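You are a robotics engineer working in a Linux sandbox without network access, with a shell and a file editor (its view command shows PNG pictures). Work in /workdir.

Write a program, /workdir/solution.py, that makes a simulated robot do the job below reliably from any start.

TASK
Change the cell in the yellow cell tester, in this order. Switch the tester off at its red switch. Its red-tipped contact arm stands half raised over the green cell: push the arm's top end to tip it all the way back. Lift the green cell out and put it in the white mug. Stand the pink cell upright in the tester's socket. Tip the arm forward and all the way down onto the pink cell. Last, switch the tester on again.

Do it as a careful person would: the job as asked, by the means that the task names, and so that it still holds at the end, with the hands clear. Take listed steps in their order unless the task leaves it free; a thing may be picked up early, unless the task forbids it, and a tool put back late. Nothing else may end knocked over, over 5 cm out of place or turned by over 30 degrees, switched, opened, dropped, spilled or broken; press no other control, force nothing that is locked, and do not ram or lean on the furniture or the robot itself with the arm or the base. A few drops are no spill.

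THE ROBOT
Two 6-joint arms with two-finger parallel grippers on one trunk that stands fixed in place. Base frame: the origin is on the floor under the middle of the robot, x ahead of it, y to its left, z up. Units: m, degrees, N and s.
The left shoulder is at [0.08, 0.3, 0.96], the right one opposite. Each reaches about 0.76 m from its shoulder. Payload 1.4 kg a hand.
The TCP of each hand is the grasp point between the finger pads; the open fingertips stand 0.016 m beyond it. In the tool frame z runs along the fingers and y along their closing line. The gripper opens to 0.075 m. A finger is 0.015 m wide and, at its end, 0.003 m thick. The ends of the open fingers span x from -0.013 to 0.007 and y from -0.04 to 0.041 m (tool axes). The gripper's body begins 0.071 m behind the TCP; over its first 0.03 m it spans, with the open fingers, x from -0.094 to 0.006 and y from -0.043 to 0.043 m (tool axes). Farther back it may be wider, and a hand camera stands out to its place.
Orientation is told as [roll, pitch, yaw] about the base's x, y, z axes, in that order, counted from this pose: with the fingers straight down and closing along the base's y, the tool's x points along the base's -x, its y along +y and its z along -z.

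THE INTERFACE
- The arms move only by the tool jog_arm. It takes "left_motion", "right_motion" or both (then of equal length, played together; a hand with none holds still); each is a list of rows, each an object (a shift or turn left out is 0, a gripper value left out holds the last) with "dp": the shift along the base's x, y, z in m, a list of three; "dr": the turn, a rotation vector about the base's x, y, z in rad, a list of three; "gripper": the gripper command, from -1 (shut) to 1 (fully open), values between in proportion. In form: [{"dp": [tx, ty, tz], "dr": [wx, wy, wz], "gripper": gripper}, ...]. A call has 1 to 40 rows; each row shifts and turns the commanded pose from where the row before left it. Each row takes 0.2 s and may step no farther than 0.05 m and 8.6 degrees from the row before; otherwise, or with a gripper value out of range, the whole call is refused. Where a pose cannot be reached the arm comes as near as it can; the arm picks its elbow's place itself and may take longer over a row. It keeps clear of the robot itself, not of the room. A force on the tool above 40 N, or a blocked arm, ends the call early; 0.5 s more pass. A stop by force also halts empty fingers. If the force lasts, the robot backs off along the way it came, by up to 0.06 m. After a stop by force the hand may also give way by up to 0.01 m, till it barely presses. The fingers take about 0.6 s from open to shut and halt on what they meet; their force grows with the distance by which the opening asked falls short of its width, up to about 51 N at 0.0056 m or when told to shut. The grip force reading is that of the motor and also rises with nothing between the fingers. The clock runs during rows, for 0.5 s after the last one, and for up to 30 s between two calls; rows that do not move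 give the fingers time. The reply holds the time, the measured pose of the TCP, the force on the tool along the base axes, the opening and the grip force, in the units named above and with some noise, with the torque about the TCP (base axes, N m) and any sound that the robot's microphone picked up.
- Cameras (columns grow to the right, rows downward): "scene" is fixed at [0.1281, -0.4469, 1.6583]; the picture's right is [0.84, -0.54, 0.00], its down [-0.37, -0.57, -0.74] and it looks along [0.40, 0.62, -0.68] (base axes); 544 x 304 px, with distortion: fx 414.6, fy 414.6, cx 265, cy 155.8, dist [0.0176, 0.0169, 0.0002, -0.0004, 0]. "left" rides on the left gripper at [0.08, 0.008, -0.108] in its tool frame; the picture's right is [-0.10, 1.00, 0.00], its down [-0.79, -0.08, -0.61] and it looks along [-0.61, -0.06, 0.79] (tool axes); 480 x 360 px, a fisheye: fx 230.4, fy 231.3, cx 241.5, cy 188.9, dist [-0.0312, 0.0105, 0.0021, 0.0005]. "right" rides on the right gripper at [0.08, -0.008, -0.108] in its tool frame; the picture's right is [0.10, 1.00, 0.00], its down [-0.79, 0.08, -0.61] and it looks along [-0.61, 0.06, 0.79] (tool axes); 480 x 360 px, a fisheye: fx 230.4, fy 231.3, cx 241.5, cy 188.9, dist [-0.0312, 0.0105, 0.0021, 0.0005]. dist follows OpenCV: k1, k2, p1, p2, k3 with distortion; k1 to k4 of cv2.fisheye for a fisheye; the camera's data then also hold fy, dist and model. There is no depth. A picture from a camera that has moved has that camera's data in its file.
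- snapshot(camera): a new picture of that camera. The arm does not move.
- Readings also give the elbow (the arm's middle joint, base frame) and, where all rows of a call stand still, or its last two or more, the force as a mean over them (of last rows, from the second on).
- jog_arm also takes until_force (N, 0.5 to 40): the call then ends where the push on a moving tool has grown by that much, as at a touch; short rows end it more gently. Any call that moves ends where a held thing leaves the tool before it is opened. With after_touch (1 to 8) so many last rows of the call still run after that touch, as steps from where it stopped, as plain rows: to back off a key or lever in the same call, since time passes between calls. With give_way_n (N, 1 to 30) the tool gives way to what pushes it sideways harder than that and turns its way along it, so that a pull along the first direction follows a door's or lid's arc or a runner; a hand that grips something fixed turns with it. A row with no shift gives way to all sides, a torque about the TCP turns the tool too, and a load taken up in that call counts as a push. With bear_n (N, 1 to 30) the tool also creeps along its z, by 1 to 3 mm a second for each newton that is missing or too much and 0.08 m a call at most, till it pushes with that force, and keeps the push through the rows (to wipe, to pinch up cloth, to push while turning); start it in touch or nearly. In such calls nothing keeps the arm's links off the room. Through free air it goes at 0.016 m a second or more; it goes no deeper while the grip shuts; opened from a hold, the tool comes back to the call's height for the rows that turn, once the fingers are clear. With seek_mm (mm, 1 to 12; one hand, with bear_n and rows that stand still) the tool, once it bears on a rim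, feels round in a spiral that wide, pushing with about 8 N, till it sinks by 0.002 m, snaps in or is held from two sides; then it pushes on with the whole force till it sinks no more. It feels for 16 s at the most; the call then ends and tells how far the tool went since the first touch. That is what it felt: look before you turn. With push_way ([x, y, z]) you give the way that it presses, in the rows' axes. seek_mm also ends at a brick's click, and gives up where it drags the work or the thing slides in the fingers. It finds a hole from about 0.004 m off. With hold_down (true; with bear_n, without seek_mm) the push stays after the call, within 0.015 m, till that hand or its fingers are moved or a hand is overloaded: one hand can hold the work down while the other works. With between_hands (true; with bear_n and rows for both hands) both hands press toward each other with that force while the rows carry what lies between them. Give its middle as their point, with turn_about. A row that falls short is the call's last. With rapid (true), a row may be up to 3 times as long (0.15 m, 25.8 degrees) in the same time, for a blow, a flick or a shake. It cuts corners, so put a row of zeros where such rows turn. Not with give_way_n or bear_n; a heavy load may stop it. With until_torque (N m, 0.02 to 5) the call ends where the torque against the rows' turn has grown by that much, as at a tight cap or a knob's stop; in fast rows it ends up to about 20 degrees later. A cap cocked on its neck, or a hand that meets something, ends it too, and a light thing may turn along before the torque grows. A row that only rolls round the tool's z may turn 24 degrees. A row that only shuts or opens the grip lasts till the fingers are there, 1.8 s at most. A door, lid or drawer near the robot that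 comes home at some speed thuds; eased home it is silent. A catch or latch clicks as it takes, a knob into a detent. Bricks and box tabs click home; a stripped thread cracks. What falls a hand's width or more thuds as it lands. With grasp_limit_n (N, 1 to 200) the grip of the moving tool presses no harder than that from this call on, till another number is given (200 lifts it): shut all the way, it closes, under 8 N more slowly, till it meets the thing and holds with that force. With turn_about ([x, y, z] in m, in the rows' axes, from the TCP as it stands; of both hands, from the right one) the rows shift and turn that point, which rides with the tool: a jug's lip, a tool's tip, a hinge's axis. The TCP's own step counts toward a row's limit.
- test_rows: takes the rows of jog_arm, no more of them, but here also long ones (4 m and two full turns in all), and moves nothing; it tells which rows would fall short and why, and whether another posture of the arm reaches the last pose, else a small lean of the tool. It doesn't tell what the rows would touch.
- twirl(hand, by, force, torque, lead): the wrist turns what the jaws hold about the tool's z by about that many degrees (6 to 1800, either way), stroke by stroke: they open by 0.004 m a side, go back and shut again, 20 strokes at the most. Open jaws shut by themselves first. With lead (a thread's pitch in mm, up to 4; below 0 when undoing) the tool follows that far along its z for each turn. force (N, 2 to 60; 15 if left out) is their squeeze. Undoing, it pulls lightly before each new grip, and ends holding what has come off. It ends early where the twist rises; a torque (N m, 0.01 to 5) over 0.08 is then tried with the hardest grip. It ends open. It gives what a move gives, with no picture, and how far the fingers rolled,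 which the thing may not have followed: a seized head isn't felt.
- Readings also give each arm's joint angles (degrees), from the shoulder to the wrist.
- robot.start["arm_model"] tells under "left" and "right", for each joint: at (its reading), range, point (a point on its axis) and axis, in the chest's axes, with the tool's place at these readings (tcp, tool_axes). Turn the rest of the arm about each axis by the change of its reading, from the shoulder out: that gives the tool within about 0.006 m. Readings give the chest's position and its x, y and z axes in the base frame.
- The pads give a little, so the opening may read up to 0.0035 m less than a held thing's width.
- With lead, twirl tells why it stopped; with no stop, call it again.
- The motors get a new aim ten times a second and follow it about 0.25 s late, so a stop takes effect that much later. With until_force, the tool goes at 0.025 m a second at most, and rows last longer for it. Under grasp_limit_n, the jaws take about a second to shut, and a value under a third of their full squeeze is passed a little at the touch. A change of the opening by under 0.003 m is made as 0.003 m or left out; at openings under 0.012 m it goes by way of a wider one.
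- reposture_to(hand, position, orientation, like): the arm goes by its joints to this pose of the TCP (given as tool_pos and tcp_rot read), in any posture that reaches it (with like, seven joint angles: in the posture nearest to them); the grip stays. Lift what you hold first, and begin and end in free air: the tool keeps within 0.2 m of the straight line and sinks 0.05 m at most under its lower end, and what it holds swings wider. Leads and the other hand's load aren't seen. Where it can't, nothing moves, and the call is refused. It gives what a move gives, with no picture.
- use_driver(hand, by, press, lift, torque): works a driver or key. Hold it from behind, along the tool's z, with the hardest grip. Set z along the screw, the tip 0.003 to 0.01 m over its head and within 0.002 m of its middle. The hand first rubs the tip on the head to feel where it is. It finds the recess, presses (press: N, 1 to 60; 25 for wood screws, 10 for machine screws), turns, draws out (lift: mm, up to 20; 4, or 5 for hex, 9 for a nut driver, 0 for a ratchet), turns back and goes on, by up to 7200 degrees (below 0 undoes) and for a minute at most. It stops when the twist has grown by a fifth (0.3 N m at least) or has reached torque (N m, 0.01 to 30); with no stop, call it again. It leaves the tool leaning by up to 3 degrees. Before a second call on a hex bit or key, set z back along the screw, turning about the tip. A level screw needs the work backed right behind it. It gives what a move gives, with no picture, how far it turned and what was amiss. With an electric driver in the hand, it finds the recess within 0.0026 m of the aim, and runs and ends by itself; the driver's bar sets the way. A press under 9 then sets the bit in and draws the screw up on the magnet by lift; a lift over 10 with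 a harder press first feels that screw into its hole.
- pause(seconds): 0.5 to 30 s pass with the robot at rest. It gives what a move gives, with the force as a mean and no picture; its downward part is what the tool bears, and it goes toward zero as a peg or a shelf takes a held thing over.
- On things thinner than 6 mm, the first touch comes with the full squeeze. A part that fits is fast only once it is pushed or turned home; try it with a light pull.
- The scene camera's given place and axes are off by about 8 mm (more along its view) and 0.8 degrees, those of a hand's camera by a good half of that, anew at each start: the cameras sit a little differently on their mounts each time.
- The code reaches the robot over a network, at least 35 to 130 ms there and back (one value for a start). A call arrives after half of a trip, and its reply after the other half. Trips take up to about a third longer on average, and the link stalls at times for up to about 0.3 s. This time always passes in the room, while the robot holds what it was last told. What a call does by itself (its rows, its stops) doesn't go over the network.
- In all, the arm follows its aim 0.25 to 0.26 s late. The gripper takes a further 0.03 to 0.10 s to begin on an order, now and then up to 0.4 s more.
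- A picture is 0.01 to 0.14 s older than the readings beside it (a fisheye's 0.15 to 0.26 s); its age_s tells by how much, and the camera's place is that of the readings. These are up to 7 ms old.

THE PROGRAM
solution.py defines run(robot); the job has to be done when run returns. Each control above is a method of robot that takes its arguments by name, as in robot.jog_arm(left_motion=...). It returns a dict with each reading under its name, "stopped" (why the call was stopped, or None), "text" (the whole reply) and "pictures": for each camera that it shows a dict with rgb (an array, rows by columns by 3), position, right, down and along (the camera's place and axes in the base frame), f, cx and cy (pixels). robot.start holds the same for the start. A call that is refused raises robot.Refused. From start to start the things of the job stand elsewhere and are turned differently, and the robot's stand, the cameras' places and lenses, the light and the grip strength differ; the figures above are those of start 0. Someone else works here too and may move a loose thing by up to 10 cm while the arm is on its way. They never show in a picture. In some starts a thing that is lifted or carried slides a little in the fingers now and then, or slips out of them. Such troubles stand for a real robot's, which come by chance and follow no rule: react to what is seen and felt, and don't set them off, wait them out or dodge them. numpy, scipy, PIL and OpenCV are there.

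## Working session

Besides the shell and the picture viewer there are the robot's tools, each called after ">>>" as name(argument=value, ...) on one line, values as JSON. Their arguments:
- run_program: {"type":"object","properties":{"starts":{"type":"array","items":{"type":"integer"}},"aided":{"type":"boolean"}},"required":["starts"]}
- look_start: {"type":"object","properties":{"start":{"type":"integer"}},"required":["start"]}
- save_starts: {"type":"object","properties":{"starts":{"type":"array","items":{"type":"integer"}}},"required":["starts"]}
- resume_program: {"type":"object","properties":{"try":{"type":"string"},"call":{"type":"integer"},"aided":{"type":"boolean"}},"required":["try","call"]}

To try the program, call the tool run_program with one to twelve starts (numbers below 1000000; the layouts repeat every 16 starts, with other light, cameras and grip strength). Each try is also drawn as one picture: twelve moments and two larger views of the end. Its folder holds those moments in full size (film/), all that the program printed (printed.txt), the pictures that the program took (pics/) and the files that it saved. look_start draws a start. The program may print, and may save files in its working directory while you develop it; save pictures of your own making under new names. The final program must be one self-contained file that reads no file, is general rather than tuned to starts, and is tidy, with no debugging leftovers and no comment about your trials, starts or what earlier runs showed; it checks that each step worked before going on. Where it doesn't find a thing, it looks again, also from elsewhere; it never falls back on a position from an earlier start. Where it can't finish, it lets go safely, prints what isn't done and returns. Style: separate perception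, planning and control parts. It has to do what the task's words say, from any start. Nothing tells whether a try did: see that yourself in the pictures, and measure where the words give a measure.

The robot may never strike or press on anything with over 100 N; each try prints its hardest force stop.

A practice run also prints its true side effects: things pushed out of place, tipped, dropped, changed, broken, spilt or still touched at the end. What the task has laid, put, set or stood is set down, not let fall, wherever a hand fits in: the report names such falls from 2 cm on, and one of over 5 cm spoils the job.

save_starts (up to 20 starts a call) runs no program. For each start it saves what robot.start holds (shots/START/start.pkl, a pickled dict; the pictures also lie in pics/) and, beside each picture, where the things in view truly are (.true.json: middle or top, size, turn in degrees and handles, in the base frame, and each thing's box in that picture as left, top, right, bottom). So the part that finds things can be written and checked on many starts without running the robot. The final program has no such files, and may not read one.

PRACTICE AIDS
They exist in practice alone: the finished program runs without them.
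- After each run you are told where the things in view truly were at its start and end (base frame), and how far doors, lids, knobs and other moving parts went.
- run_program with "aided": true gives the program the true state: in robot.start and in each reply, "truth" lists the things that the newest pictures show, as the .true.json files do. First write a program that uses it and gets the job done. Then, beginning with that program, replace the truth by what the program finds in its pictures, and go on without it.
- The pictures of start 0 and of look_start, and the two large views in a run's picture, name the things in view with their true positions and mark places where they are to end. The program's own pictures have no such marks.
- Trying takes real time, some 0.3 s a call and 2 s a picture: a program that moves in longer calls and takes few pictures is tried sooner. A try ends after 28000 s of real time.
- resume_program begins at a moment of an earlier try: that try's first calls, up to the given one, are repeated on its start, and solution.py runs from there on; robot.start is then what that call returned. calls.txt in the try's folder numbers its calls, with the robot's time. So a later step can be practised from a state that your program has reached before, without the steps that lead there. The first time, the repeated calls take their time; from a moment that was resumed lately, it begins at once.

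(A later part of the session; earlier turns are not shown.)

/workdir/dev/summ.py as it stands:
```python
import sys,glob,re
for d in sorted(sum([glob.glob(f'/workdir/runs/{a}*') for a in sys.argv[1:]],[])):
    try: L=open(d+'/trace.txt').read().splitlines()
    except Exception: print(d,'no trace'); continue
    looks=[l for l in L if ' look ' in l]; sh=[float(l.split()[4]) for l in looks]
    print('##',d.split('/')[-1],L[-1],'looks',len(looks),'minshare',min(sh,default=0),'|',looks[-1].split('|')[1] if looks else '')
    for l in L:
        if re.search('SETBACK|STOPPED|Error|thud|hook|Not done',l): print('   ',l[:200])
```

>>> run_program(starts=[63055,64056,65057,66058,67059,68060,69061,70062,71063,72064,73065,74066])

```text
start 63055: the program ran to its end; ended at 296 s after 143 calls; force stops 0; side effects: none; picture: runs/028_start63055/film.png
truly, at the start (base frame, m): cell tester power switch middle [0.556, 0.061, 0.914], turned to 44.0 degrees (shut 0.0, open 44.0); cell tester contact arm middle [0.644, 0.02, 1.004], turned to 44.9 degrees (shut 0.0, open 100.0); lithium cell middle [0.63, 0.02, 0.943], turned 0.0 degrees; blank mug middle [0.615, -0.128, 0.907], turned 0.0 degrees; lithium cell middle [0.517, 0.17, 0.893], turned 123.0 degrees; cell tester socket top [0.63, 0.02, 0.91], turned -90.0 degrees; lithium cell middle [0.55, 0.21, 0.893], turned 0.0 degrees; memory stick middle [0.556, -0.199, 0.864], turned -80.0 degrees; memory stick middle [0.537, -0.135, 0.864], turned -74.0 degrees; unprogrammed circuit board middle [0.56, 0.53, 0.866], turned -83.0 degrees; file dock start button middle [0.674, -0.234, 0.9], slid to -0.0 (shut 0.0, open 0.004); ball bearing middle [0.54, -0.55, 0.865], turned 0.0 degrees; cell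 charger power switch middle [0.687, 0.294, 0.905], turned to -0.0 degrees (shut 0.0, open 44.0); programming jig start button middle [0.679, 0.46, 0.9], slid to -0.0 (shut 0.0, open 0.004); cell tester middle [0.607, 0.02, 0.918], turned -90.0 degrees; electronics bench second drawer middle [0.642, 0.07, 0.746], slid to 0.0 (shut 0.0, open 0.34)
truly, at the end (base frame, m): cell tester power switch middle [0.556, 0.063, 0.914], turned to 44.0 degrees (shut 0.0, open 44.0); cell tester contact arm middle [0.633, 0.018, 0.982], turned to 0.3 degrees (shut 0.0, open 100.0); lithium cell middle [0.624, -0.106, 0.896], turned -6.0 degrees; blank mug middle [0.615, -0.128, 0.907], turned 0.0 degrees; lithium cell middle [0.629, 0.019, 0.943], turned 111.0 degrees; cell tester socket top [0.628, 0.019, 0.91], turned -92.0 degrees; lithium cell middle [0.55, 0.21, 0.893], turned 0.0 degrees; memory stick middle [0.556, -0.199, 0.864], turned -80.0 degrees; memory stick middle [0.537, -0.135, 0.864], turned -74.0 degrees; file dock start button middle [0.674, -0.234, 0.9], slid to -0.0 (shut 0.0, open 0.004); cell charger power switch middle [0.687, 0.294, 0.905], turned to -0.0 degrees (shut 0.0, open 44.0); brass nozzle middle [0.54, -0.45, 0.869], turned 0.0 degrees; cell tester middle [0.605, 0.02, 0.918], turned -92.0 degrees; programming jig start button middle [0.679, 0.46, 0.9], slid to -0.0 (shut 0.0, open 0.004); unprogrammed circuit board middle [0.56, 0.53, 0.866], turned -83.0 degrees; cell charger middle [0.757, 0.25, 0.918], turned -90.0 degrees
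truly, parts that move: cell tester power switch turns from 0 (shut) to 44 (open) degrees: 44 at the start, 0 to 44 on the way, 44 at the end; cell tester contact arm turns from 0 (shut) to 100 (open) degrees: 44.9 at the start, 0.1 to 100 on the way, 0.3 at the end; file dock start button slides from 0 (shut) to 4 (open) mm: -0 at the start, -0 to -0 on the way, -0 at the end; cell charger power switch turns from 0 (shut) to 44 (open) degrees: -0 at the start, -0 to -0 on the way, -0 at the end; programming jig start button slides from 0 (shut) to 4 (open) mm: -0 at the start, -0 to -0 on the way, -0 at the end; electronics bench second drawer slides from 0 (shut) to 340 (open) mm: 0 at the start, 0 to 0 on the way, 0 at the end; cell charger right contact arm turns from 0 (shut) to 100 (open) degrees: 100 at the start, 100 to 100 on the way, 100 at the end; cell charger left contact arm turns from 0 (shut) to 100 (open) degrees: 100 at the start, 100 to 100 on the way, 100 at the end

start 64056: the program ran to its end; ended at 319 s after 157 calls; force stops 0; side effects: none; picture: runs/028_start64056/film.png
truly, at the start (base frame, m): cell tester power switch middle [0.556, 0.011, 0.914], turned to 44.0 degrees (shut 0.0, open 44.0); cell tester contact arm middle [0.644, -0.03, 1.004], turned to 44.9 degrees (shut 0.0, open 100.0); lithium cell middle [0.63, -0.03, 0.943], turned 0.0 degrees; blank mug middle [0.615, -0.178, 0.907], turned 0.0 degrees; lithium cell middle [0.598, 0.106, 0.893], turned 123.0 degrees; cell tester socket top [0.63, -0.03, 0.91], turned -90.0 degrees; memory stick middle [0.556, -0.249, 0.864], turned -80.0 degrees; memory stick middle [0.537, -0.185, 0.864], turned -74.0 degrees; lithium cell middle [0.55, 0.16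, 0.893], turned 0.0 degrees; brass nozzle middle [0.54, -0.5, 0.869], turned 0.0 degrees; unprogrammed circuit board middle [0.56, 0.48, 0.866], turned -83.0 degrees; cell charger power switch middle [0.687, 0.244, 0.905], turned to -0.0 degrees (shut 0.0, open 44.0); programming jig start button middle [0.679, 0.41, 0.9], slid to -0.0 (shut 0.0, open 0.004); pasted circuit board middle [0.56, 0.58, 0.866], turned -90.0 degrees; ball bearing middle [0.54, -0.6, 0.865], turned 0.0 degrees; cell tester middle [0.607, -0.03, 0.918], turned -90.0 degrees
truly, at the end (base frame, m): cell tester power switch middle [0.557, 0.011, 0.914], turned to 44.0 degrees (shut 0.0, open 44.0); cell tester contact arm middle [0.635, -0.03, 0.982], turned to 0.3 degrees (shut 0.0, open 100.0); lithium cell middle [0.624, -0.157, 0.896], turned 1.0 degrees; blank mug middle [0.615, -0.178, 0.907], turned 0.0 degrees; lithium cell middle [0.631, -0.03, 0.943], turned 121.0 degrees; cell tester socket top [0.631, -0.03, 0.91], turned -90.0 degrees; lithium cell middle [0.55, 0.16, 0.893], turned 0.0 degrees; memory stick middle [0.556, -0.249, 0.864], turned -80.0 degrees; memory stick middle [0.537, -0.185, 0.864], turned -74.0 degrees; file dock start button middle [0.674, -0.284, 0.9], slid to -0.0 (shut 0.0, open 0.004); cell charger power switch middle [0.687, 0.244, 0.905], turned to -0.0 degrees (shut 0.0, open 44.0); unprogrammed circuit board middle [0.56, 0.48, 0.866], turned -83.0 degrees; programming jig start button middle [0.679, 0.41, 0.9], slid to -0.0 (shut 0.0, open 0.004); brass nozzle middle [0.54, -0.5, 0.869], turned 0.0 degrees; cell tester middle [0.608, -0.03, 0.918], turned -90.0 degrees; cell charger middle [0.757, 0.2, 0.918], turned -90.0 degrees
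truly, parts that move: cell tester power switch turns from 0 (shut) to 44 (open) degrees: 44 at the start, 0 to 44 on the way, 44 at the end; cell tester contact arm turns from 0 (shut) to 100 (open) degrees: 44.9 at the start, 0.1 to 100 on the way, 0.3 at the end; cell charger power switch turns from 0 (shut) to 44 (open) degrees: -0 at the start, -0 to -0 on the way, -0 at the end; programming jig start button slides from 0 (shut) to 4 (open) mm: -0 at the start, -0 to -0 on the way, -0 at the end; cell charger left contact arm turns from 0 (shut) to 100 (open) degrees: 100 at the start, 100 to 100 on the way, 100 at the end; file dock start button slides from 0 (shut) to 4 (open) mm: -0 at the start, -0 to -0 on the way, -0 at the end; coil winder bobbin turns from 0 (shut) to 360 (open) degrees: -0 at the start, -0 to -0 on the way, -0 at the end; electronics bench second drawer slides from 0 (shut) to 340 (open) mm: 0 at the start, 0 to 0 on the way, 0 at the end

start 65057: the program ran to its end; ended at 303 s after 164 calls; force stops 0; side effects: none; picture: runs/028_start65057/film.png
truly, at the start (base frame, m): cell tester power switch middle [0.556, 0.011, 0.914], turned to 44.0 degrees (shut 0.0, open 44.0); cell tester contact arm middle [0.644, -0.03, 1.004], turned to 44.9 degrees (shut 0.0, open 100.0); lithium cell middle [0.63, -0.03, 0.943], turned 0.0 degrees; blank mug middle [0.615, -0.178, 0.907], turned 0.0 degrees; lithium cell middle [0.598, 0.102, 0.893], turned 88.0 degrees; cell tester socket top [0.63, -0.03, 0.91], turned -90.0 degrees; memory stick middle [0.556, -0.249, 0.864], turned -80.0 degrees; memory stick middle [0.537, -0.185, 0.864], turned -74.0 degrees; lithium cell middle [0.55, 0.16, 0.893], turned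 0.0 degrees; brass nozzle middle [0.54, -0.5, 0.869], turned 0.0 degrees; unprogrammed circuit board middle [0.56, 0.48, 0.866], turned -83.0 degrees; cell charger power switch middle [0.687, 0.244, 0.905], turned to -0.0 degrees (shut 0.0, open 44.0); programming jig start button middle [0.679, 0.41, 0.9], slid to -0.0 (shut 0.0, open 0.004); pasted circuit board middle [0.56, 0.58, 0.866], turned -90.0 degrees; ball bearing middle [0.54, -0.6, 0.865], turned 0.0 degrees; cell tester middle [0.607, -0.03, 0.918], turned -90.0 degrees
truly, at the end (base frame, m): cell tester power switch middle [0.557, 0.012, 0.914], turned to 44.0 degrees (shut 0.0, open 44.0); cell tester contact arm middle [0.636, -0.03, 0.982], turned to 0.3 degrees (shut 0.0, open 100.0); lithium cell middle [0.623, -0.156, 0.896], turned 2.0 degrees; blank mug middle [0.615, -0.178, 0.907], turned 0.0 degrees; lithium cell middle [0.632, -0.03, 0.943], turned 78.0 degrees; cell tester socket top [0.631, -0.03, 0.91], turned -91.0 degrees; lithium cell middle [0.55, 0.16, 0.893], turned 0.0 degrees; memory stick middle [0.556, -0.249, 0.864], turned -80.0 degrees; memory stick middle [0.537, -0.185, 0.864], turned -74.0 degrees; file dock start button middle [0.674, -0.284, 0.9], slid to -0.0 (shut 0.0, open 0.004); cell charger power switch middle [0.687, 0.244, 0.905], turned to -0.0 degrees (shut 0.0, open 44.0); brass nozzle middle [0.54, -0.5, 0.869], turned 0.0 degrees; cell tester middle [0.608, -0.03, 0.918], turned -91.0 degrees; unprogrammed circuit board middle [0.56, 0.48, 0.866], turned -83.0 degrees; programming jig start button middle [0.679, 0.41, 0.9], slid to -0.0 (shut 0.0, open 0.004); cell charger middle [0.757, 0.2, 0.918], turned -90.0 degrees
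truly, parts that move: cell tester power switch turns from 0 (shut) to 44 (open) degrees: 44 at the start, -0 to 44 on the way, 44 at the end; cell tester contact arm turns from 0 (shut) to 100 (open) degrees: 44.9 at the start, 0.1 to 100 on the way, 0.3 at the end; cell charger power switch turns from 0 (shut) to 44 (open) degrees: -0 at the start, -0 to -0 on the way, -0 at the end; programming jig start button slides from 0 (shut) to 4 (open) mm: -0 at the start, -0 to -0 on the way, -0 at the end; cell charger left contact arm turns from 0 (shut) to 100 (open) degrees: 100 at the start, 100 to 100 on the way, 100 at the end; file dock start button slides from 0 (shut) to 4 (open) mm: -0 at the start, -0 to -0 on the way, -0 at the end; electronics bench second drawer slides from 0 (shut) to 340 (open) mm: 0 at the start, 0 to 0 on the way, 0 at the end; cell charger right contact arm turns from 0 (shut) to 100 (open) degrees: 100 at the start, 100 to 100 on the way, 100 at the end

start 66058: the program ran to its end; ended at 313 s after 138 calls; force stops 0; side effects: none; picture: runs/028_start66058/film.png
truly, at the start (base frame, m): cell tester power switch middle [0.606, 0.111, 0.914], turned to 44.0 degrees (shut 0.0, open 44.0); cell tester contact arm middle [0.694, 0.07, 1.004], turned to 44.9 degrees (shut 0.0, open 100.0); lithium cell middle [0.68, 0.07, 0.943], turned 0.0 degrees; blank mug middle [0.665, -0.078, 0.907], turned 0.0 degrees; lithium cell middle [0.575, 0.345, 0.893], turned -86.0 degrees; cell tester socket top [0.68, 0.07, 0.91], turned -90.0 degrees; lithium cell middle [0.6, 0.26, 0.893], turned 0.0 degrees; brass nozzle middle [0.59, -0.4, 0.869], turned 0.0 degrees; memory stick middle [0.606, -0.149, 0.864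], turned -80.0 degrees; ball bearing middle [0.59, -0.5, 0.865], turned 0.0 degrees; memory stick middle [0.587, -0.085, 0.864], turned -74.0 degrees; cell charger power switch middle [0.737, 0.344, 0.905], turned to -0.0 degrees (shut 0.0, open 44.0); file dock start button middle [0.724, -0.184, 0.9], slid to -0.0 (shut 0.0, open 0.004); cell tester middle [0.657, 0.07, 0.918], turned -90.0 degrees; unprogrammed circuit board middle [0.61, 0.58, 0.866], turned -83.0 degrees; electronics bench second drawer middle [0.692, 0.12, 0.746], slid to 0.0 (shut 0.0, open 0.34)
truly, at the end (base frame, m): cell tester power switch middle [0.607, 0.113, 0.914], turned to 44.0 degrees (shut 0.0, open 44.0); cell tester contact arm middle [0.684, 0.069, 0.982], turned to 0.3 degrees (shut 0.0, open 100.0); blank mug middle [0.665, -0.078, 0.907], turned 0.0 degrees; lithium cell middle [0.681, 0.07, 0.943], turned -114.0 degrees; cell tester socket top [0.68, 0.069, 0.91], turned -92.0 degrees; lithium cell middle [0.6, 0.26, 0.893], turned 0.0 degrees; memory stick middle [0.606, -0.149, 0.864], turned -80.0 degrees; brass nozzle middle [0.59, -0.4, 0.869], turned 0.0 degrees; memory stick middle [0.587, -0.085, 0.864], turned -74.0 degrees; file dock start button middle [0.724, -0.184, 0.9], slid to -0.0 (shut 0.0, open 0.004); cell tester middle [0.657, 0.07, 0.918], turned -92.0 degrees; ball bearing middle [0.59, -0.5, 0.865], turned 0.0 degrees; cell charger power switch middle [0.737, 0.344, 0.905], turned to -0.0 degrees (shut 0.0, open 44.0); coil winder bobbin middle [0.83, -0.356, 0.97], turned to -0.0 degrees (shut 0.0, open 360.0); cell charger middle [0.807, 0.3, 0.918], turned -90.0 degrees; programming jig start button middle [0.729, 0.511, 0.9], slid to -0.0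 (shut 0.0, open 0.004)
truly, parts that move: cell tester power switch turns from 0 (shut) to 44 (open) degrees: 44 at the start, -0 to 44 on the way, 44 at the end; cell tester contact arm turns from 0 (shut) to 100 (open) degrees: 44.9 at the start, 0.1 to 100 on the way, 0.3 at the end; cell charger power switch turns from 0 (shut) to 44 (open) degrees: -0 at the start, -0 to -0 on the way, -0 at the end; file dock start button slides from 0 (shut) to 4 (open) mm: -0 at the start, -0 to -0 on the way, -0 at the end; electronics bench second drawer slides from 0 (shut) to 340 (open) mm: 0 at the start, 0 to 0 on the way, 0 at the end; electronics bench third drawer slides from 0 (shut) to 340 (open) mm: 0 at the start, 0 to 0 on the way, 0 at the end; coil winder bobbin turns from 0 (shut) to 360 (open) degrees: -0 at the start, -0 to -0 on the way, -0 at the end; cell charger right contact arm turns from 0 (shut) to 100 (open) degrees: 100 at the start, 100 to 100 on the way, 100 at the end

start 67059: the program ran to its end; ended at 295 s after 140 calls; force stops 0; side effects: none; picture: runs/028_start67059/film.png
truly, at the start (base frame, m): cell tester power switch middle [0.556, 0.011, 0.914], turned to 44.0 degrees (shut 0.0, open 44.0); cell tester contact arm middle [0.644, -0.03, 1.004], turned to 44.9 degrees (shut 0.0, open 100.0); lithium cell middle [0.63, -0.03, 0.943], turned 0.0 degrees; blank mug middle [0.615, -0.178, 0.907], turned 0.0 degrees; lithium cell middle [0.607, 0.082, 0.893], turned 119.0 degrees; cell tester socket top [0.63, -0.03, 0.91], turned -90.0 degrees; memory stick middle [0.556, -0.249, 0.864], turned -80.0 degrees; memory stick middle [0.537, -0.185, 0.864], turned -74.0 degrees; lithium cell middle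 [0.55, 0.16, 0.893], turned 0.0 degrees; brass nozzle middle [0.54, -0.5, 0.869], turned 0.0 degrees; unprogrammed circuit board middle [0.56, 0.48, 0.866], turned -83.0 degrees; file dock start button middle [0.674, -0.284, 0.9], slid to -0.0 (shut 0.0, open 0.004); cell charger power switch middle [0.687, 0.244, 0.905], turned to -0.0 degrees (shut 0.0, open 44.0); pasted circuit board middle [0.56, 0.58, 0.866], turned -90.0 degrees; ball bearing middle [0.54, -0.6, 0.865], turned 0.0 degrees; cell tester middle [0.607, -0.03, 0.918], turned -90.0 degrees
truly, at the end (base frame, m): cell tester power switch middle [0.557, 0.011, 0.914], turned to 44.0 degrees (shut 0.0, open 44.0); cell tester contact arm middle [0.636, -0.03, 0.982], turned to 0.3 degrees (shut 0.0, open 100.0); blank mug middle [0.615, -0.178, 0.907], turned 0.0 degrees; lithium cell middle [0.63, -0.029, 0.943], turned 112.0 degrees; cell tester socket top [0.631, -0.03, 0.91], turned -90.0 degrees; lithium cell middle [0.55, 0.16, 0.893], turned 0.0 degrees; memory stick middle [0.556, -0.249, 0.864], turned -80.0 degrees; memory stick middle [0.537, -0.185, 0.864], turned -74.0 degrees; file dock start button middle [0.674, -0.284, 0.9], slid to -0.0 (shut 0.0, open 0.004); cell charger power switch middle [0.687, 0.244, 0.905], turned to -0.0 degrees (shut 0.0, open 44.0); brass nozzle middle [0.54, -0.5, 0.869], turned 0.0 degrees; cell tester middle [0.608, -0.03, 0.918], turned -90.0 degrees; unprogrammed circuit board middle [0.56, 0.48, 0.866], turned -83.0 degrees; programming jig start button middle [0.679, 0.41, 0.9], slid to -0.0 (shut 0.0, open 0.004); cell charger middle [0.757, 0.2, 0.918], turned -90.0 degrees; cell charger left contact arm middle [0.828, 0.245, 1.014], turned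 to 100.0 degrees (shut 0.0, open 100.0)
truly, parts that move: cell tester power switch turns from 0 (shut) to 44 (open) degrees: 44 at the start, -0 to 44 on the way, 44 at the end; cell tester contact arm turns from 0 (shut) to 100 (open) degrees: 44.9 at the start, 0.1 to 100 on the way, 0.3 at the end; file dock start button slides from 0 (shut) to 4 (open) mm: -0 at the start, -0 to -0 on the way, -0 at the end; cell charger power switch turns from 0 (shut) to 44 (open) degrees: -0 at the start, -0 to -0 on the way, -0 at the end; programming jig start button slides from 0 (shut) to 4 (open) mm: -0 at the start, -0 to -0 on the way, -0 at the end; electronics bench second drawer slides from 0 (shut) to 340 (open) mm: 0 at the start, 0 to 0 on the way, 0 at the end; cell charger right contact arm turns from 0 (shut) to 100 (open) degrees: 100 at the start, 100 to 100 on the way, 100 at the end; cell charger left contact arm turns from 0 (shut) to 100 (open) degrees: 100 at the start, 100 to 100 on the way, 100 at the end

start 68060: the program ran to its end; ended at 283 s after 141 calls; force stops 0; side effects: none; picture: runs/028_start68060/film.png
truly, at the start (base frame, m): cell tester power switch middle [0.556, 0.011, 0.914], turned to 44.0 degrees (shut 0.0, open 44.0); cell tester contact arm middle [0.644, -0.03, 1.004], turned to 44.9 degrees (shut 0.0, open 100.0); lithium cell middle [0.63, -0.03, 0.943], turned 0.0 degrees; blank mug middle [0.615, -0.178, 0.907], turned 0.0 degrees; lithium cell middle [0.54, 0.244, 0.893], turned 36.0 degrees; cell tester socket top [0.63, -0.03, 0.91], turned -90.0 degrees; memory stick middle [0.556, -0.249, 0.864], turned -80.0 degrees; memory stick middle [0.537, -0.185, 0.864], turned -74.0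 degrees; lithium cell middle [0.55, 0.16, 0.893], turned 0.0 degrees; brass nozzle middle [0.54, -0.5, 0.869], turned 0.0 degrees; unprogrammed circuit board middle [0.56, 0.48, 0.866], turned -83.0 degrees; cell charger power switch middle [0.687, 0.244, 0.905], turned to -0.0 degrees (shut 0.0, open 44.0); programming jig start button middle [0.679, 0.41, 0.9], slid to -0.0 (shut 0.0, open 0.004); pasted circuit board middle [0.56, 0.58, 0.866], turned -90.0 degrees; ball bearing middle [0.54, -0.6, 0.865], turned 0.0 degrees; cell tester middle [0.607, -0.03, 0.918], turned -90.0 degrees
truly, at the end (base frame, m): cell tester power switch middle [0.556, 0.011, 0.914], turned to 44.0 degrees (shut 0.0, open 44.0); cell tester contact arm middle [0.635, -0.03, 0.982], turned to 0.3 degrees (shut 0.0, open 100.0); lithium cell middle [0.624, -0.156, 0.896], turned 5.0 degrees; blank mug middle [0.614, -0.178, 0.907], turned 0.0 degrees; lithium cell middle [0.631, -0.03, 0.943], turned 14.0 degrees; cell tester socket top [0.63, -0.03, 0.91], turned -90.0 degrees; lithium cell middle [0.55, 0.16, 0.893], turned 0.0 degrees; memory stick middle [0.556, -0.249, 0.864], turned -80.0 degrees; memory stick middle [0.537, -0.185, 0.864], turned -74.0 degrees; file dock start button middle [0.674, -0.284, 0.9], slid to -0.0 (shut 0.0, open 0.004); cell charger power switch middle [0.687, 0.244, 0.905], turned to -0.0 degrees (shut 0.0, open 44.0); cell tester middle [0.607, -0.03, 0.918], turned -90.0 degrees; brass nozzle middle [0.54, -0.5, 0.869], turned 0.0 degrees; unprogrammed circuit board middle [0.56, 0.48, 0.866], turned -83.0 degrees; programming jig start button middle [0.679, 0.41, 0.9], slid to -0.0 (shut 0.0, open 0.004); cell charger middle [0.757, 0.2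, 0.918], turned -90.0 degrees
truly, parts that move: cell tester power switch turns from 0 (shut) to 44 (open) degrees: 44 at the start, -0 to 44 on the way, 44 at the end; cell tester contact arm turns from 0 (shut) to 100 (open) degrees: 44.9 at the start, 0.1 to 100 on the way, 0.3 at the end; cell charger power switch turns from 0 (shut) to 44 (open) degrees: -0 at the start, -0 to -0 on the way, -0 at the end; programming jig start button slides from 0 (shut) to 4 (open) mm: -0 at the start, -0 to -0 on the way, -0 at the end; cell charger left contact arm turns from 0 (shut) to 100 (open) degrees: 100 at the start, 100 to 100 on the way, 100 at the end; file dock start button slides from 0 (shut) to 4 (open) mm: -0 at the start, -0 to -0 on the way, -0 at the end; electronics bench second drawer slides from 0 (shut) to 340 (open) mm: 0 at the start, 0 to 0 on the way, 0 at the end; cell charger right contact arm turns from 0 (shut) to 100 (open) degrees: 100 at the start, 100 to 100 on the way, 100 at the end

start 69061: the program ran to its end; ended at 286 s after 138 calls; force stops 0; side effects: none; picture: runs/028_start69061/film.png
truly, at the start (base frame, m): cell tester power switch middle [0.556, 0.011, 0.914], turned to 44.0 degrees (shut 0.0, open 44.0); cell tester contact arm middle [0.644, -0.03, 1.004], turned to 44.9 degrees (shut 0.0, open 100.0); lithium cell middle [0.63, -0.03, 0.943], turned 0.0 degrees; blank mug middle [0.615, -0.178, 0.907], turned 0.0 degrees; lithium cell middle [0.596, 0.26, 0.893], turned 113.0 degrees; cell tester socket top [0.63, -0.03, 0.91], turned -90.0 degrees; memory stick middle [0.556, -0.249, 0.864], turned -80.0 degrees; memory stick middle [0.537, -0.185, 0.864], turned -74.0 degrees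; lithium cell middle [0.55, 0.16, 0.893], turned 0.0 degrees; unprogrammed circuit board middle [0.56, 0.48, 0.866], turned -83.0 degrees; brass nozzle middle [0.54, -0.5, 0.869], turned 0.0 degrees; file dock start button middle [0.674, -0.284, 0.9], slid to -0.0 (shut 0.0, open 0.004); cell charger power switch middle [0.687, 0.244, 0.905], turned to -0.0 degrees (shut 0.0, open 44.0); programming jig start button middle [0.679, 0.41, 0.9], slid to -0.0 (shut 0.0, open 0.004); pasted circuit board middle [0.56, 0.58, 0.866], turned -90.0 degrees; ball bearing middle [0.54, -0.6, 0.865], turned 0.0 degrees
truly, at the end (base frame, m): cell tester power switch middle [0.556, 0.011, 0.914], turned to 44.0 degrees (shut 0.0, open 44.0); cell tester contact arm middle [0.635, -0.03, 0.982], turned to 0.3 degrees (shut 0.0, open 100.0); lithium cell middle [0.624, -0.158, 0.896], turned -3.0 degrees; blank mug middle [0.615, -0.178, 0.907], turned -1.0 degrees; lithium cell middle [0.632, -0.031, 0.943], turned 88.0 degrees; cell tester socket top [0.631, -0.03, 0.91], turned -90.0 degrees; lithium cell middle [0.55, 0.16, 0.893], turned 0.0 degrees; memory stick middle [0.537, -0.185, 0.864], turned -74.0 degrees; memory stick middle [0.556, -0.249, 0.864], turned -80.0 degrees; cell charger power switch middle [0.687, 0.244, 0.905], turned to -0.0 degrees (shut 0.0, open 44.0); file dock start button middle [0.674, -0.284, 0.9], slid to -0.0 (shut 0.0, open 0.004); unprogrammed circuit board middle [0.56, 0.48, 0.866], turned -83.0 degrees; programming jig start button middle [0.679, 0.41, 0.9], slid to -0.0 (shut 0.0, open 0.004); cell tester middle [0.608, -0.03, 0.918], turned -90.0 degrees; brass nozzle middle [0.54, -0.5, 0.869], turned 0.0 degrees; cell charger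 middle [0.757, 0.2, 0.918], turned -90.0 degrees
truly, parts that move: cell tester power switch turns from 0 (shut) to 44 (open) degrees: 44 at the start, 0 to 44 on the way, 44 at the end; cell tester contact arm turns from 0 (shut) to 100 (open) degrees: 44.9 at the start, 0.1 to 100 on the way, 0.3 at the end; file dock start button slides from 0 (shut) to 4 (open) mm: -0 at the start, -0 to -0 on the way, -0 at the end; cell charger power switch turns from 0 (shut) to 44 (open) degrees: -0 at the start, -0 to -0 on the way, -0 at the end; programming jig start button slides from 0 (shut) to 4 (open) mm: -0 at the start, -0 to -0 on the way, -0 at the end; electronics bench second drawer slides from 0 (shut) to 340 (open) mm: 0 at the start, 0 to 0 on the way, 0 at the end; cell charger right contact arm turns from 0 (shut) to 100 (open) degrees: 100 at the start, 100 to 100 on the way, 100 at the end; cell charger left contact arm turns from 0 (shut) to 100 (open) degrees: 100 at the start, 100 to 100 on the way, 100 at the end

start 70062: the program ran to its end; ended at 299 s after 148 calls; force stops 0; side effects: none; picture: runs/028_start70062/film.png
truly, at the start (base frame, m): cell tester power switch middle [0.556, 0.011, 0.914], turned to 44.0 degrees (shut 0.0, open 44.0); cell tester contact arm middle [0.644, -0.03, 1.004], turned to 44.9 degrees (shut 0.0, open 100.0); lithium cell middle [0.63, -0.03, 0.943], turned 0.0 degrees; blank mug middle [0.615, -0.178, 0.907], turned 0.0 degrees; lithium cell middle [0.545, 0.233, 0.893], turned 170.0 degrees; cell tester socket top [0.63, -0.03, 0.91], turned -90.0 degrees; memory stick middle [0.556, -0.249, 0.864], turned -80.0 degrees; memory stick middle [0.537, -0.185, 0.864],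 turned -74.0 degrees; lithium cell middle [0.55, 0.16, 0.893], turned 0.0 degrees; unprogrammed circuit board middle [0.56, 0.48, 0.866], turned -83.0 degrees; brass nozzle middle [0.54, -0.5, 0.869], turned 0.0 degrees; file dock start button middle [0.674, -0.284, 0.9], slid to -0.0 (shut 0.0, open 0.004); cell charger power switch middle [0.687, 0.244, 0.905], turned to -0.0 degrees (shut 0.0, open 44.0); programming jig start button middle [0.679, 0.41, 0.9], slid to -0.0 (shut 0.0, open 0.004); pasted circuit board middle [0.56, 0.58, 0.866], turned -90.0 degrees; ball bearing middle [0.54, -0.6, 0.865], turned 0.0 degrees
truly, at the end (base frame, m): cell tester power switch middle [0.557, 0.011, 0.914], turned to 44.0 degrees (shut 0.0, open 44.0); cell tester contact arm middle [0.636, -0.03, 0.982], turned to 0.3 degrees (shut 0.0, open 100.0); blank mug middle [0.615, -0.178, 0.907], turned 0.0 degrees; lithium cell middle [0.633, -0.031, 0.943], turned 148.0 degrees; cell tester socket top [0.631, -0.03, 0.91], turned -90.0 degrees; lithium cell middle [0.55, 0.16, 0.893], turned 0.0 degrees; memory stick middle [0.537, -0.185, 0.864], turned -74.0 degrees; memory stick middle [0.556, -0.249, 0.864], turned -80.0 degrees; file dock start button middle [0.674, -0.284, 0.9], slid to -0.0 (shut 0.0, open 0.004); cell charger power switch middle [0.687, 0.244, 0.905], turned to -0.0 degrees (shut 0.0, open 44.0); unprogrammed circuit board middle [0.56, 0.48, 0.866], turned -83.0 degrees; programming jig start button middle [0.679, 0.41, 0.9], slid to -0.0 (shut 0.0, open 0.004); cell tester middle [0.608, -0.03, 0.918], turned -90.0 degrees; brass nozzle middle [0.54, -0.5, 0.869], turned 0.0 degrees; cell charger middle [0.757, 0.2, 0.918], turned -90.0 degrees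; cell charger left contact arm middle [0.828, 0.245, 1.014], turned to 100.0 degrees (shut 0.0, open 100.0)
truly, parts that move: cell tester power switch turns from 0 (shut) to 44 (open) degrees: 44 at the start, 0 to 44 on the way, 44 at the end; cell tester contact arm turns from 0 (shut) to 100 (open) degrees: 44.9 at the start, 0.1 to 100 on the way, 0.3 at the end; file dock start button slides from 0 (shut) to 4 (open) mm: -0 at the start, -0 to -0 on the way, -0 at the end; cell charger power switch turns from 0 (shut) to 44 (open) degrees: -0 at the start, -0 to -0 on the way, -0 at the end; programming jig start button slides from 0 (shut) to 4 (open) mm: -0 at the start, -0 to -0 on the way, -0 at the end; electronics bench second drawer slides from 0 (shut) to 340 (open) mm: 0 at the start, 0 to 0 on the way, 0 at the end; cell charger right contact arm turns from 0 (shut) to 100 (open) degrees: 100 at the start, 100 to 100 on the way, 100 at the end; cell charger left contact arm turns from 0 (shut) to 100 (open) degrees: 100 at the start, 100 to 100 on the way, 100 at the end

start 71063: the program ran to its end; ended at 290 s after 152 calls; force stops 0; side effects: none; picture: runs/028_start71063/film.png
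truly, at the start (base frame, m): cell tester power switch middle [0.556, 0.061, 0.914], turned to 44.0 degrees (shut 0.0, open 44.0); cell tester contact arm middle [0.644, 0.02, 1.004], turned to 44.9 degrees (shut 0.0, open 100.0); lithium cell middle [0.63, 0.02, 0.943], turned 0.0 degrees; blank mug middle [0.615, -0.128, 0.907], turned 0.0 degrees; lithium cell middle [0.578, 0.143, 0.893], turned 174.0 degrees; cell tester socket top [0.63, 0.02, 0.91], turned -90.0 degrees; lithium cell middle [0.55, 0.21, 0.893], turned 0.0 degrees; memory stick middle [0.556, -0.199, 0.864], turned -80.0 degrees; memory stick middle [0.537, -0.135, 0.864], turned -74.0 degrees; unprogrammed circuit board middle [0.56, 0.53, 0.866], turned -83.0 degrees; file dock start button middle [0.674, -0.234, 0.9], slid to -0.0 (shut 0.0, open 0.004); ball bearing middle [0.54, -0.55, 0.865], turned 0.0 degrees; cell charger power switch middle [0.687, 0.294, 0.905], turned to -0.0 degrees (shut 0.0, open 44.0); programming jig start button middle [0.679, 0.46, 0.9], slid to -0.0 (shut 0.0, open 0.004); cell tester middle [0.607, 0.02, 0.918], turned -90.0 degrees; electronics bench second drawer middle [0.642, 0.07, 0.746], slid to 0.0 (shut 0.0, open 0.34)
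truly, at the end (base frame, m): cell tester power switch middle [0.556, 0.061, 0.914], turned to 44.0 degrees (shut 0.0, open 44.0); cell tester contact arm middle [0.636, 0.02, 0.982], turned to 0.3 degrees (shut 0.0, open 100.0); lithium cell middle [0.625, -0.106, 0.897], turned 6.0 degrees; blank mug middle [0.615, -0.128, 0.907], turned 0.0 degrees; lithium cell middle [0.632, 0.018, 0.943], turned 155.0 degrees; cell tester socket top [0.631, 0.02, 0.91], turned -90.0 degrees; lithium cell middle [0.55, 0.21, 0.893], turned 0.0 degrees; memory stick middle [0.556, -0.199, 0.864], turned -80.0 degrees; memory stick middle [0.537, -0.135, 0.864], turned -74.0 degrees; file dock start button middle [0.674, -0.234, 0.9], slid to -0.0 (shut 0.0, open 0.004); cell charger power switch middle [0.687, 0.294, 0.905], turned to -0.0 degrees (shut 0.0, open 44.0); brass nozzle middle [0.54, -0.45, 0.869], turned 0.0 degrees; cell tester middle [0.608, 0.02, 0.918], turned -90.0 degrees; programming jig start button middle [0.679, 0.46, 0.9], slid to -0.0 (shut 0.0, open 0.004); unprogrammed circuit board middle [0.56, 0.53, 0.866], turned -83.0 degrees; cell charger middle [0.757, 0.25, 0.918], turned -90.0 degrees
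truly, parts that move: cell tester power switch turns from 0 (shut) to 44 (open) degrees: 44 at the start, -0 to 44 on the way, 44 at the end; cell tester contact arm turns from 0 (shut) to 100 (open) degrees: 44.9 at the start, 0.2 to 100 on the way, 0.3 at the end; file dock start button slides from 0 (shut) to 4 (open) mm: -0 at the start, -0 to -0 on the way, -0 at the end; cell charger power switch turns from 0 (shut) to 44 (open) degrees: -0 at the start, -0 to -0 on the way, -0 at the end; programming jig start button slides from 0 (shut) to 4 (open) mm: -0 at the start, -0 to -0 on the way, -0 at the end; electronics bench second drawer slides from 0 (shut) to 340 (open) mm: 0 at the start, 0 to 0 on the way, 0 at the end; cell charger right contact arm turns from 0 (shut) to 100 (open) degrees: 100 at the start, 100 to 100 on the way, 100 at the end; cell charger left contact arm turns from 0 (shut) to 100 (open) degrees: 100 at the start, 100 to 100 on the way, 100 at the end

start 72064: the program ran to its end; ended at 301 s after 154 calls; force stops 0; side effects: none; picture: runs/028_start72064/film.png
truly, at the start (base frame, m): cell tester power switch middle [0.556, 0.011, 0.914], turned to 44.0 degrees (shut 0.0, open 44.0); cell tester contact arm middle [0.644, -0.03, 1.004], turned to 44.9 degrees (shut 0.0, open 100.0); lithium cell middle [0.63, -0.03, 0.943], turned 0.0 degrees; blank mug middle [0.615, -0.178, 0.907], turned 0.0 degrees; lithium cell middle [0.504, 0.202, 0.893], turned -34.0 degrees; cell tester socket top [0.63, -0.03, 0.91], turned -90.0 degrees; memory stick middle [0.556, -0.249, 0.864], turned -80.0 degrees; memory stick middle [0.537, -0.185, 0.864], turned -74.0 degrees; lithium cell middle [0.55,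 0.16, 0.893], turned 0.0 degrees; brass nozzle middle [0.54, -0.5, 0.869], turned 0.0 degrees; unprogrammed circuit board middle [0.56, 0.48, 0.866], turned -83.0 degrees; file dock start button middle [0.674, -0.284, 0.9], slid to -0.0 (shut 0.0, open 0.004); cell charger power switch middle [0.687, 0.244, 0.905], turned to -0.0 degrees (shut 0.0, open 44.0); pasted circuit board middle [0.56, 0.58, 0.866], turned -90.0 degrees; ball bearing middle [0.54, -0.6, 0.865], turned 0.0 degrees; cell tester middle [0.607, -0.03, 0.918], turned -90.0 degrees
truly, at the end (base frame, m): cell tester power switch middle [0.556, 0.011, 0.914], turned to 44.0 degrees (shut 0.0, open 44.0); cell tester contact arm middle [0.635, -0.03, 0.982], turned to 0.3 degrees (shut 0.0, open 100.0); blank mug middle [0.615, -0.178, 0.907], turned 0.0 degrees; lithium cell middle [0.632, -0.03, 0.943], turned -52.0 degrees; cell tester socket top [0.63, -0.03, 0.91], turned -90.0 degrees; lithium cell middle [0.55, 0.16, 0.893], turned 0.0 degrees; memory stick middle [0.556, -0.249, 0.864], turned -80.0 degrees; memory stick middle [0.537, -0.185, 0.864], turned -74.0 degrees; file dock start button middle [0.674, -0.284, 0.9], slid to -0.0 (shut 0.0, open 0.004); cell charger power switch middle [0.687, 0.244, 0.905], turned to -0.0 degrees (shut 0.0, open 44.0); unprogrammed circuit board middle [0.56, 0.48, 0.866], turned -83.0 degrees; programming jig start button middle [0.679, 0.41, 0.9], slid to -0.0 (shut 0.0, open 0.004); cell tester middle [0.607, -0.03, 0.918], turned -90.0 degrees; brass nozzle middle [0.54, -0.5, 0.869], turned 0.0 degrees; cell charger middle [0.757, 0.2, 0.918], turned -90.0 degrees; cell charger left contact arm middle [0.828, 0.245, 1.014], turned to 100.0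 degrees (shut 0.0, open 100.0)
truly, parts that move: cell tester power switch turns from 0 (shut) to 44 (open) degrees: 44 at the start, 0 to 44 on the way, 44 at the end; cell tester contact arm turns from 0 (shut) to 100 (open) degrees: 44.9 at the start, 0.1 to 100 on the way, 0.3 at the end; file dock start button slides from 0 (shut) to 4 (open) mm: -0 at the start, -0 to -0 on the way, -0 at the end; cell charger power switch turns from 0 (shut) to 44 (open) degrees: -0 at the start, -0 to -0 on the way, -0 at the end; programming jig start button slides from 0 (shut) to 4 (open) mm: -0 at the start, -0 to -0 on the way, -0 at the end; electronics bench second drawer slides from 0 (shut) to 340 (open) mm: 0 at the start, 0 to 0 on the way, 0 at the end; cell charger right contact arm turns from 0 (shut) to 100 (open) degrees: 100 at the start, 100 to 100 on the way, 100 at the end; cell charger left contact arm turns from 0 (shut) to 100 (open) degrees: 100 at the start, 100 to 100 on the way, 100 at the end

start 73065: the program ran to its end; ended at 282 s after 147 calls; force stops 0; side effects: none; picture: runs/028_start73065/film.png
truly, at the start (base frame, m): cell tester power switch middle [0.556, 0.061, 0.914], turned to 44.0 degrees (shut 0.0, open 44.0); cell tester contact arm middle [0.644, 0.02, 1.004], turned to 44.9 degrees (shut 0.0, open 100.0); lithium cell middle [0.63, 0.02, 0.943], turned 0.0 degrees; blank mug middle [0.615, -0.128, 0.907], turned 0.0 degrees; lithium cell middle [0.493, 0.153, 0.893], turned 8.0 degrees; cell tester socket top [0.63, 0.02, 0.91], turned -90.0 degrees; lithium cell middle [0.55, 0.21, 0.893], turned 0.0 degrees; memory stick middle [0.556, -0.199, 0.864], turned -80.0 degrees; brass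 nozzle middle [0.54, -0.45, 0.869], turned 0.0 degrees; memory stick middle [0.537, -0.135, 0.864], turned -74.0 degrees; file dock start button middle [0.674, -0.234, 0.9], slid to -0.0 (shut 0.0, open 0.004); unprogrammed circuit board middle [0.56, 0.53, 0.866], turned -83.0 degrees; cell charger power switch middle [0.687, 0.294, 0.905], turned to -0.0 degrees (shut 0.0, open 44.0); ball bearing middle [0.54, -0.55, 0.865], turned 0.0 degrees; programming jig start button middle [0.679, 0.46, 0.9], slid to -0.0 (shut 0.0, open 0.004); cell tester middle [0.607, 0.02, 0.918], turned -90.0 degrees
truly, at the end (base frame, m): cell tester power switch middle [0.556, 0.061, 0.914], turned to 44.0 degrees (shut 0.0, open 44.0); cell tester contact arm middle [0.636, 0.02, 0.982], turned to 0.3 degrees (shut 0.0, open 100.0); blank mug middle [0.615, -0.128, 0.907], turned 0.0 degrees; lithium cell middle [0.629, 0.021, 0.943], turned 1.0 degrees; cell tester socket top [0.631, 0.02, 0.91], turned -90.0 degrees; lithium cell middle [0.55, 0.21, 0.893], turned 0.0 degrees; memory stick middle [0.556, -0.199, 0.864], turned -80.0 degrees; memory stick middle [0.537, -0.135, 0.864], turned -74.0 degrees; file dock start button middle [0.674, -0.234, 0.9], slid to -0.0 (shut 0.0, open 0.004); brass nozzle middle [0.54, -0.45, 0.869], turned 0.0 degrees; cell charger power switch middle [0.687, 0.294, 0.905], turned to -0.0 degrees (shut 0.0, open 44.0); cell tester middle [0.608, 0.02, 0.918], turned -90.0 degrees; programming jig start button middle [0.679, 0.46, 0.9], slid to -0.0 (shut 0.0, open 0.004); unprogrammed circuit board middle [0.56, 0.53, 0.866], turned -83.0 degrees; ball bearing middle [0.54, -0.55, 0.865], turned 0.0 degrees; cell charger middle [0.757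, 0.25, 0.918], turned -90.0 degrees
truly, parts that move: cell tester power switch turns from 0 (shut) to 44 (open) degrees: 44 at the start, 0 to 44 on the way, 44 at the end; cell tester contact arm turns from 0 (shut) to 100 (open) degrees: 44.9 at the start, 0.1 to 100 on the way, 0.3 at the end; file dock start button slides from 0 (shut) to 4 (open) mm: -0 at the start, -0 to -0 on the way, -0 at the end; cell charger power switch turns from 0 (shut) to 44 (open) degrees: -0 at the start, -0 to -0 on the way, -0 at the end; programming jig start button slides from 0 (shut) to 4 (open) mm: -0 at the start, -0 to -0 on the way, -0 at the end; electronics bench second drawer slides from 0 (shut) to 340 (open) mm: 0 at the start, 0 to 0 on the way, 0 at the end; cell charger right contact arm turns from 0 (shut) to 100 (open) degrees: 100 at the start, 100 to 100 on the way, 100 at the end; cell charger left contact arm turns from 0 (shut) to 100 (open) degrees: 100 at the start, 100 to 100 on the way, 100 at the end

start 74066: the program ran to its end; ended at 290 s after 149 calls; force stops 0; side effects: none; picture: runs/028_start74066/film.png
truly, at the start (base frame, m): cell tester power switch middle [0.556, 0.011, 0.914], turned to 44.0 degrees (shut 0.0, open 44.0); cell tester contact arm middle [0.644, -0.03, 1.004], turned to 44.9 degrees (shut 0.0, open 100.0); lithium cell middle [0.63, -0.03, 0.943], turned 0.0 degrees; blank mug middle [0.615, -0.178, 0.907], turned 0.0 degrees; lithium cell middle [0.507, 0.056, 0.893], turned -45.0 degrees; cell tester socket top [0.63, -0.03, 0.91], turned -90.0 degrees; memory stick middle [0.556, -0.249, 0.864], turned -80.0 degrees; memory stick middle [0.537, -0.185, 0.864], turned -74.0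 degrees; lithium cell middle [0.55, 0.16, 0.893], turned 0.0 degrees; brass nozzle middle [0.54, -0.5, 0.869], turned 0.0 degrees; unprogrammed circuit board middle [0.56, 0.48, 0.866], turned -83.0 degrees; file dock start button middle [0.674, -0.284, 0.9], slid to -0.0 (shut 0.0, open 0.004); cell charger power switch middle [0.687, 0.244, 0.905], turned to -0.0 degrees (shut 0.0, open 44.0); programming jig start button middle [0.679, 0.41, 0.9], slid to -0.0 (shut 0.0, open 0.004); pasted circuit board middle [0.56, 0.58, 0.866], turned -90.0 degrees; ball bearing middle [0.54, -0.6, 0.865], turned 0.0 degrees
truly, at the end (base frame, m): cell tester power switch middle [0.557, 0.011, 0.914], turned to 44.0 degrees (shut 0.0, open 44.0); cell tester contact arm middle [0.636, -0.03, 0.982], turned to 0.3 degrees (shut 0.0, open 100.0); blank mug middle [0.615, -0.178, 0.907], turned 0.0 degrees; lithium cell middle [0.633, -0.029, 0.943], turned -59.0 degrees; cell tester socket top [0.631, -0.03, 0.91], turned -90.0 degrees; lithium cell middle [0.55, 0.16, 0.893], turned 0.0 degrees; memory stick middle [0.537, -0.185, 0.864], turned -74.0 degrees; memory stick middle [0.556, -0.249, 0.864], turned -80.0 degrees; file dock start button middle [0.674, -0.284, 0.9], slid to -0.0 (shut 0.0, open 0.004); cell charger power switch middle [0.687, 0.244, 0.905], turned to -0.0 degrees (shut 0.0, open 44.0); programming jig start button middle [0.679, 0.41, 0.9], slid to -0.0 (shut 0.0, open 0.004); unprogrammed circuit board middle [0.56, 0.48, 0.866], turned -83.0 degrees; cell tester middle [0.608, -0.03, 0.918], turned -90.0 degrees; brass nozzle middle [0.54, -0.5, 0.869], turned 0.0 degrees; cell charger middle [0.757, 0.2, 0.918], turned -90.0 degrees; cell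 charger left contact arm middle [0.828, 0.245, 1.014], turned to 100.0 degrees (shut 0.0, open 100.0)
truly, parts that move: cell tester power switch turns from 0 (shut) to 44 (open) degrees: 44 at the start, -0 to 44 on the way, 44 at the end; cell tester contact arm turns from 0 (shut) to 100 (open) degrees: 44.9 at the start, 0.1 to 100 on the way, 0.3 at the end; file dock start button slides from 0 (shut) to 4 (open) mm: -0 at the start, -0 to -0 on the way, -0 at the end; cell charger power switch turns from 0 (shut) to 44 (open) degrees: -0 at the start, -0 to -0 on the way, -0 at the end; programming jig start button slides from 0 (shut) to 4 (open) mm: -0 at the start, -0 to -0 on the way, -0 at the end; electronics bench second drawer slides from 0 (shut) to 340 (open) mm: 0 at the start, 0 to 0 on the way, 0 at the end; cell charger right contact arm turns from 0 (shut) to 100 (open) degrees: 100 at the start, 100 to 100 on the way, 100 at the end; cell charger left contact arm turns from 0 (shut) to 100 (open) degrees: 100 at the start, 100 to 100 on the way, 100 at the end
```

```bash
cd /workdir && cp -r src dev/src_028 && python3 dev/summ.py 028_ 2>&1 | tail -40; grep -E "release|inmug" runs/028_*/trace.txt | cut -c1-220 | head -60
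```

```text
## 028_start63055 [143] end 20:05:23 716 s real 23 cpu looks 45 minshare 0.78 |  
## 028_start64056 [157] end 20:06:41 706 s real 26 cpu looks 54 minshare 0.0 |  
## 028_start65057 [164] end 20:06:34 701 s real 26 cpu looks 50 minshare 0.0 |  
## 028_start66058 [138] end 20:05:52 748 s real 26 cpu looks 45 minshare 0.8 |  
## 028_start67059 [140] end 20:05:23 717 s real 28 cpu looks 45 minshare 0.0 |  
## 028_start68060 [141] end 20:06:45 625 s real 23 cpu looks 47 minshare 0.0 |  
## 028_start69061 [138] end 20:06:42 626 s real 24 cpu looks 43 minshare 0.79 |  
## 028_start70062 [148] end 20:07:15 654 s real 25 cpu looks 47 minshare 0.78 |  
## 028_start71063 [152] end 20:05:54 661 s real 26 cpu looks 48 minshare 0.78 |  
## 028_start72064 [154] end 20:05:39 736 s real 26 cpu looks 48 minshare 0.0 |  
## 028_start73065 [147] end 20:06:48 632 s real 21 cpu looks 46 minshare 0.8 |  
## 028_start74066 [149] end 20:05:53 659 s real 22 cpu looks 49 minshare 0.8 |  
runs/028_start63055/trace.txt:[51] release green lowest 21.9 depth 11.4
runs/028_start63055/trace.txt:[55] inmug True 9148 0.124
runs/028_start63055/trace.txt:[87] release pink lowest 51.3 depth 19.3
runs/028_start64056/trace.txt:[69] release green lowest 14.7 depth 11.8
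runs/028_start64056/trace.txt:[73] inmug True 9445 0.126
runs/028_start64056/trace.txt:[102] release pink lowest 50.6 depth 19.7
runs/028_start65057/trace.txt:[49] release green lowest 13.3 depth 11.0
runs/028_start65057/trace.txt:[53] inmug True 8819 0.121
runs/028_start65057/trace.txt:[108] release pink lowest 50.7 depth 18.6
runs/028_start66058/trace.txt:[52] release green lowest 26.0 depth 11.3
runs/028_start66058/trace.txt:[56] inmug True 7667 0.136
runs/028_start66058/trace.txt:[82] release pink lowest 50.7 depth 20.6
runs/028_start67059/trace.txt:[48] release green lowest 14.6 depth 11.9
runs/028_start67059/trace.txt:[52] inmug True 8935 0.121
runs/028_start67059/trace.txt:[85] release pink lowest 50.8 depth 20.3
runs/028_start68060/trace.txt:[49] release green lowest 15.3 depth 12.0
runs/028_start68060/trace.txt:[53] inmug True 8919 0.121
runs/028_start68060/trace.txt:[86] release pink lowest 50.5 depth 19.0
runs/028_start69061/trace.txt:[52] release green lowest 14.0 depth 10.6
runs/028_start69061/trace.txt:[56] inmug True 10166 0.117
runs/028_start69061/trace.txt:[81] release pink lowest 50.5 depth 19.1
runs/028_start70062/trace.txt:[55] release green lowest 16.7 depth 9.4
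runs/028_start70062/trace.txt:[59] inmug True 8708 0.137
runs/028_start70062/trace.txt:[86] release pink lowest 50.4 depth 20.1
runs/028_start71063/trace.txt:[57] release green lowest 24.2 depth 10.1
runs/028_start71063/trace.txt:[61] inmug True 9033 0.122
runs/028_start71063/trace.txt:[96] release pink lowest 50.5 depth 19.6
runs/028_start72064/trace.txt:[51] release green lowest 14.3 depth 9.6
runs/028_start72064/trace.txt:[55] inmug True 9002 0.124
runs/028_start72064/trace.txt:[100] release pink lowest 50.6 depth 18.0
runs/028_start73065/trace.txt:[54] release green lowest 16.3 depth 12.7
runs/028_start73065/trace.txt:[58] inmug True 8458 0.116
runs/028_start73065/trace.txt:[93] release pink lowest 50.5 depth 18.0
runs/028_start74066/trace.txt:[58] release green lowest 22.9 depth 15.1
runs/028_start74066/trace.txt:[62] inmug True 8569 0.122
runs/028_start74066/trace.txt:[94] release pink lowest 50.5 depth 18.2
```

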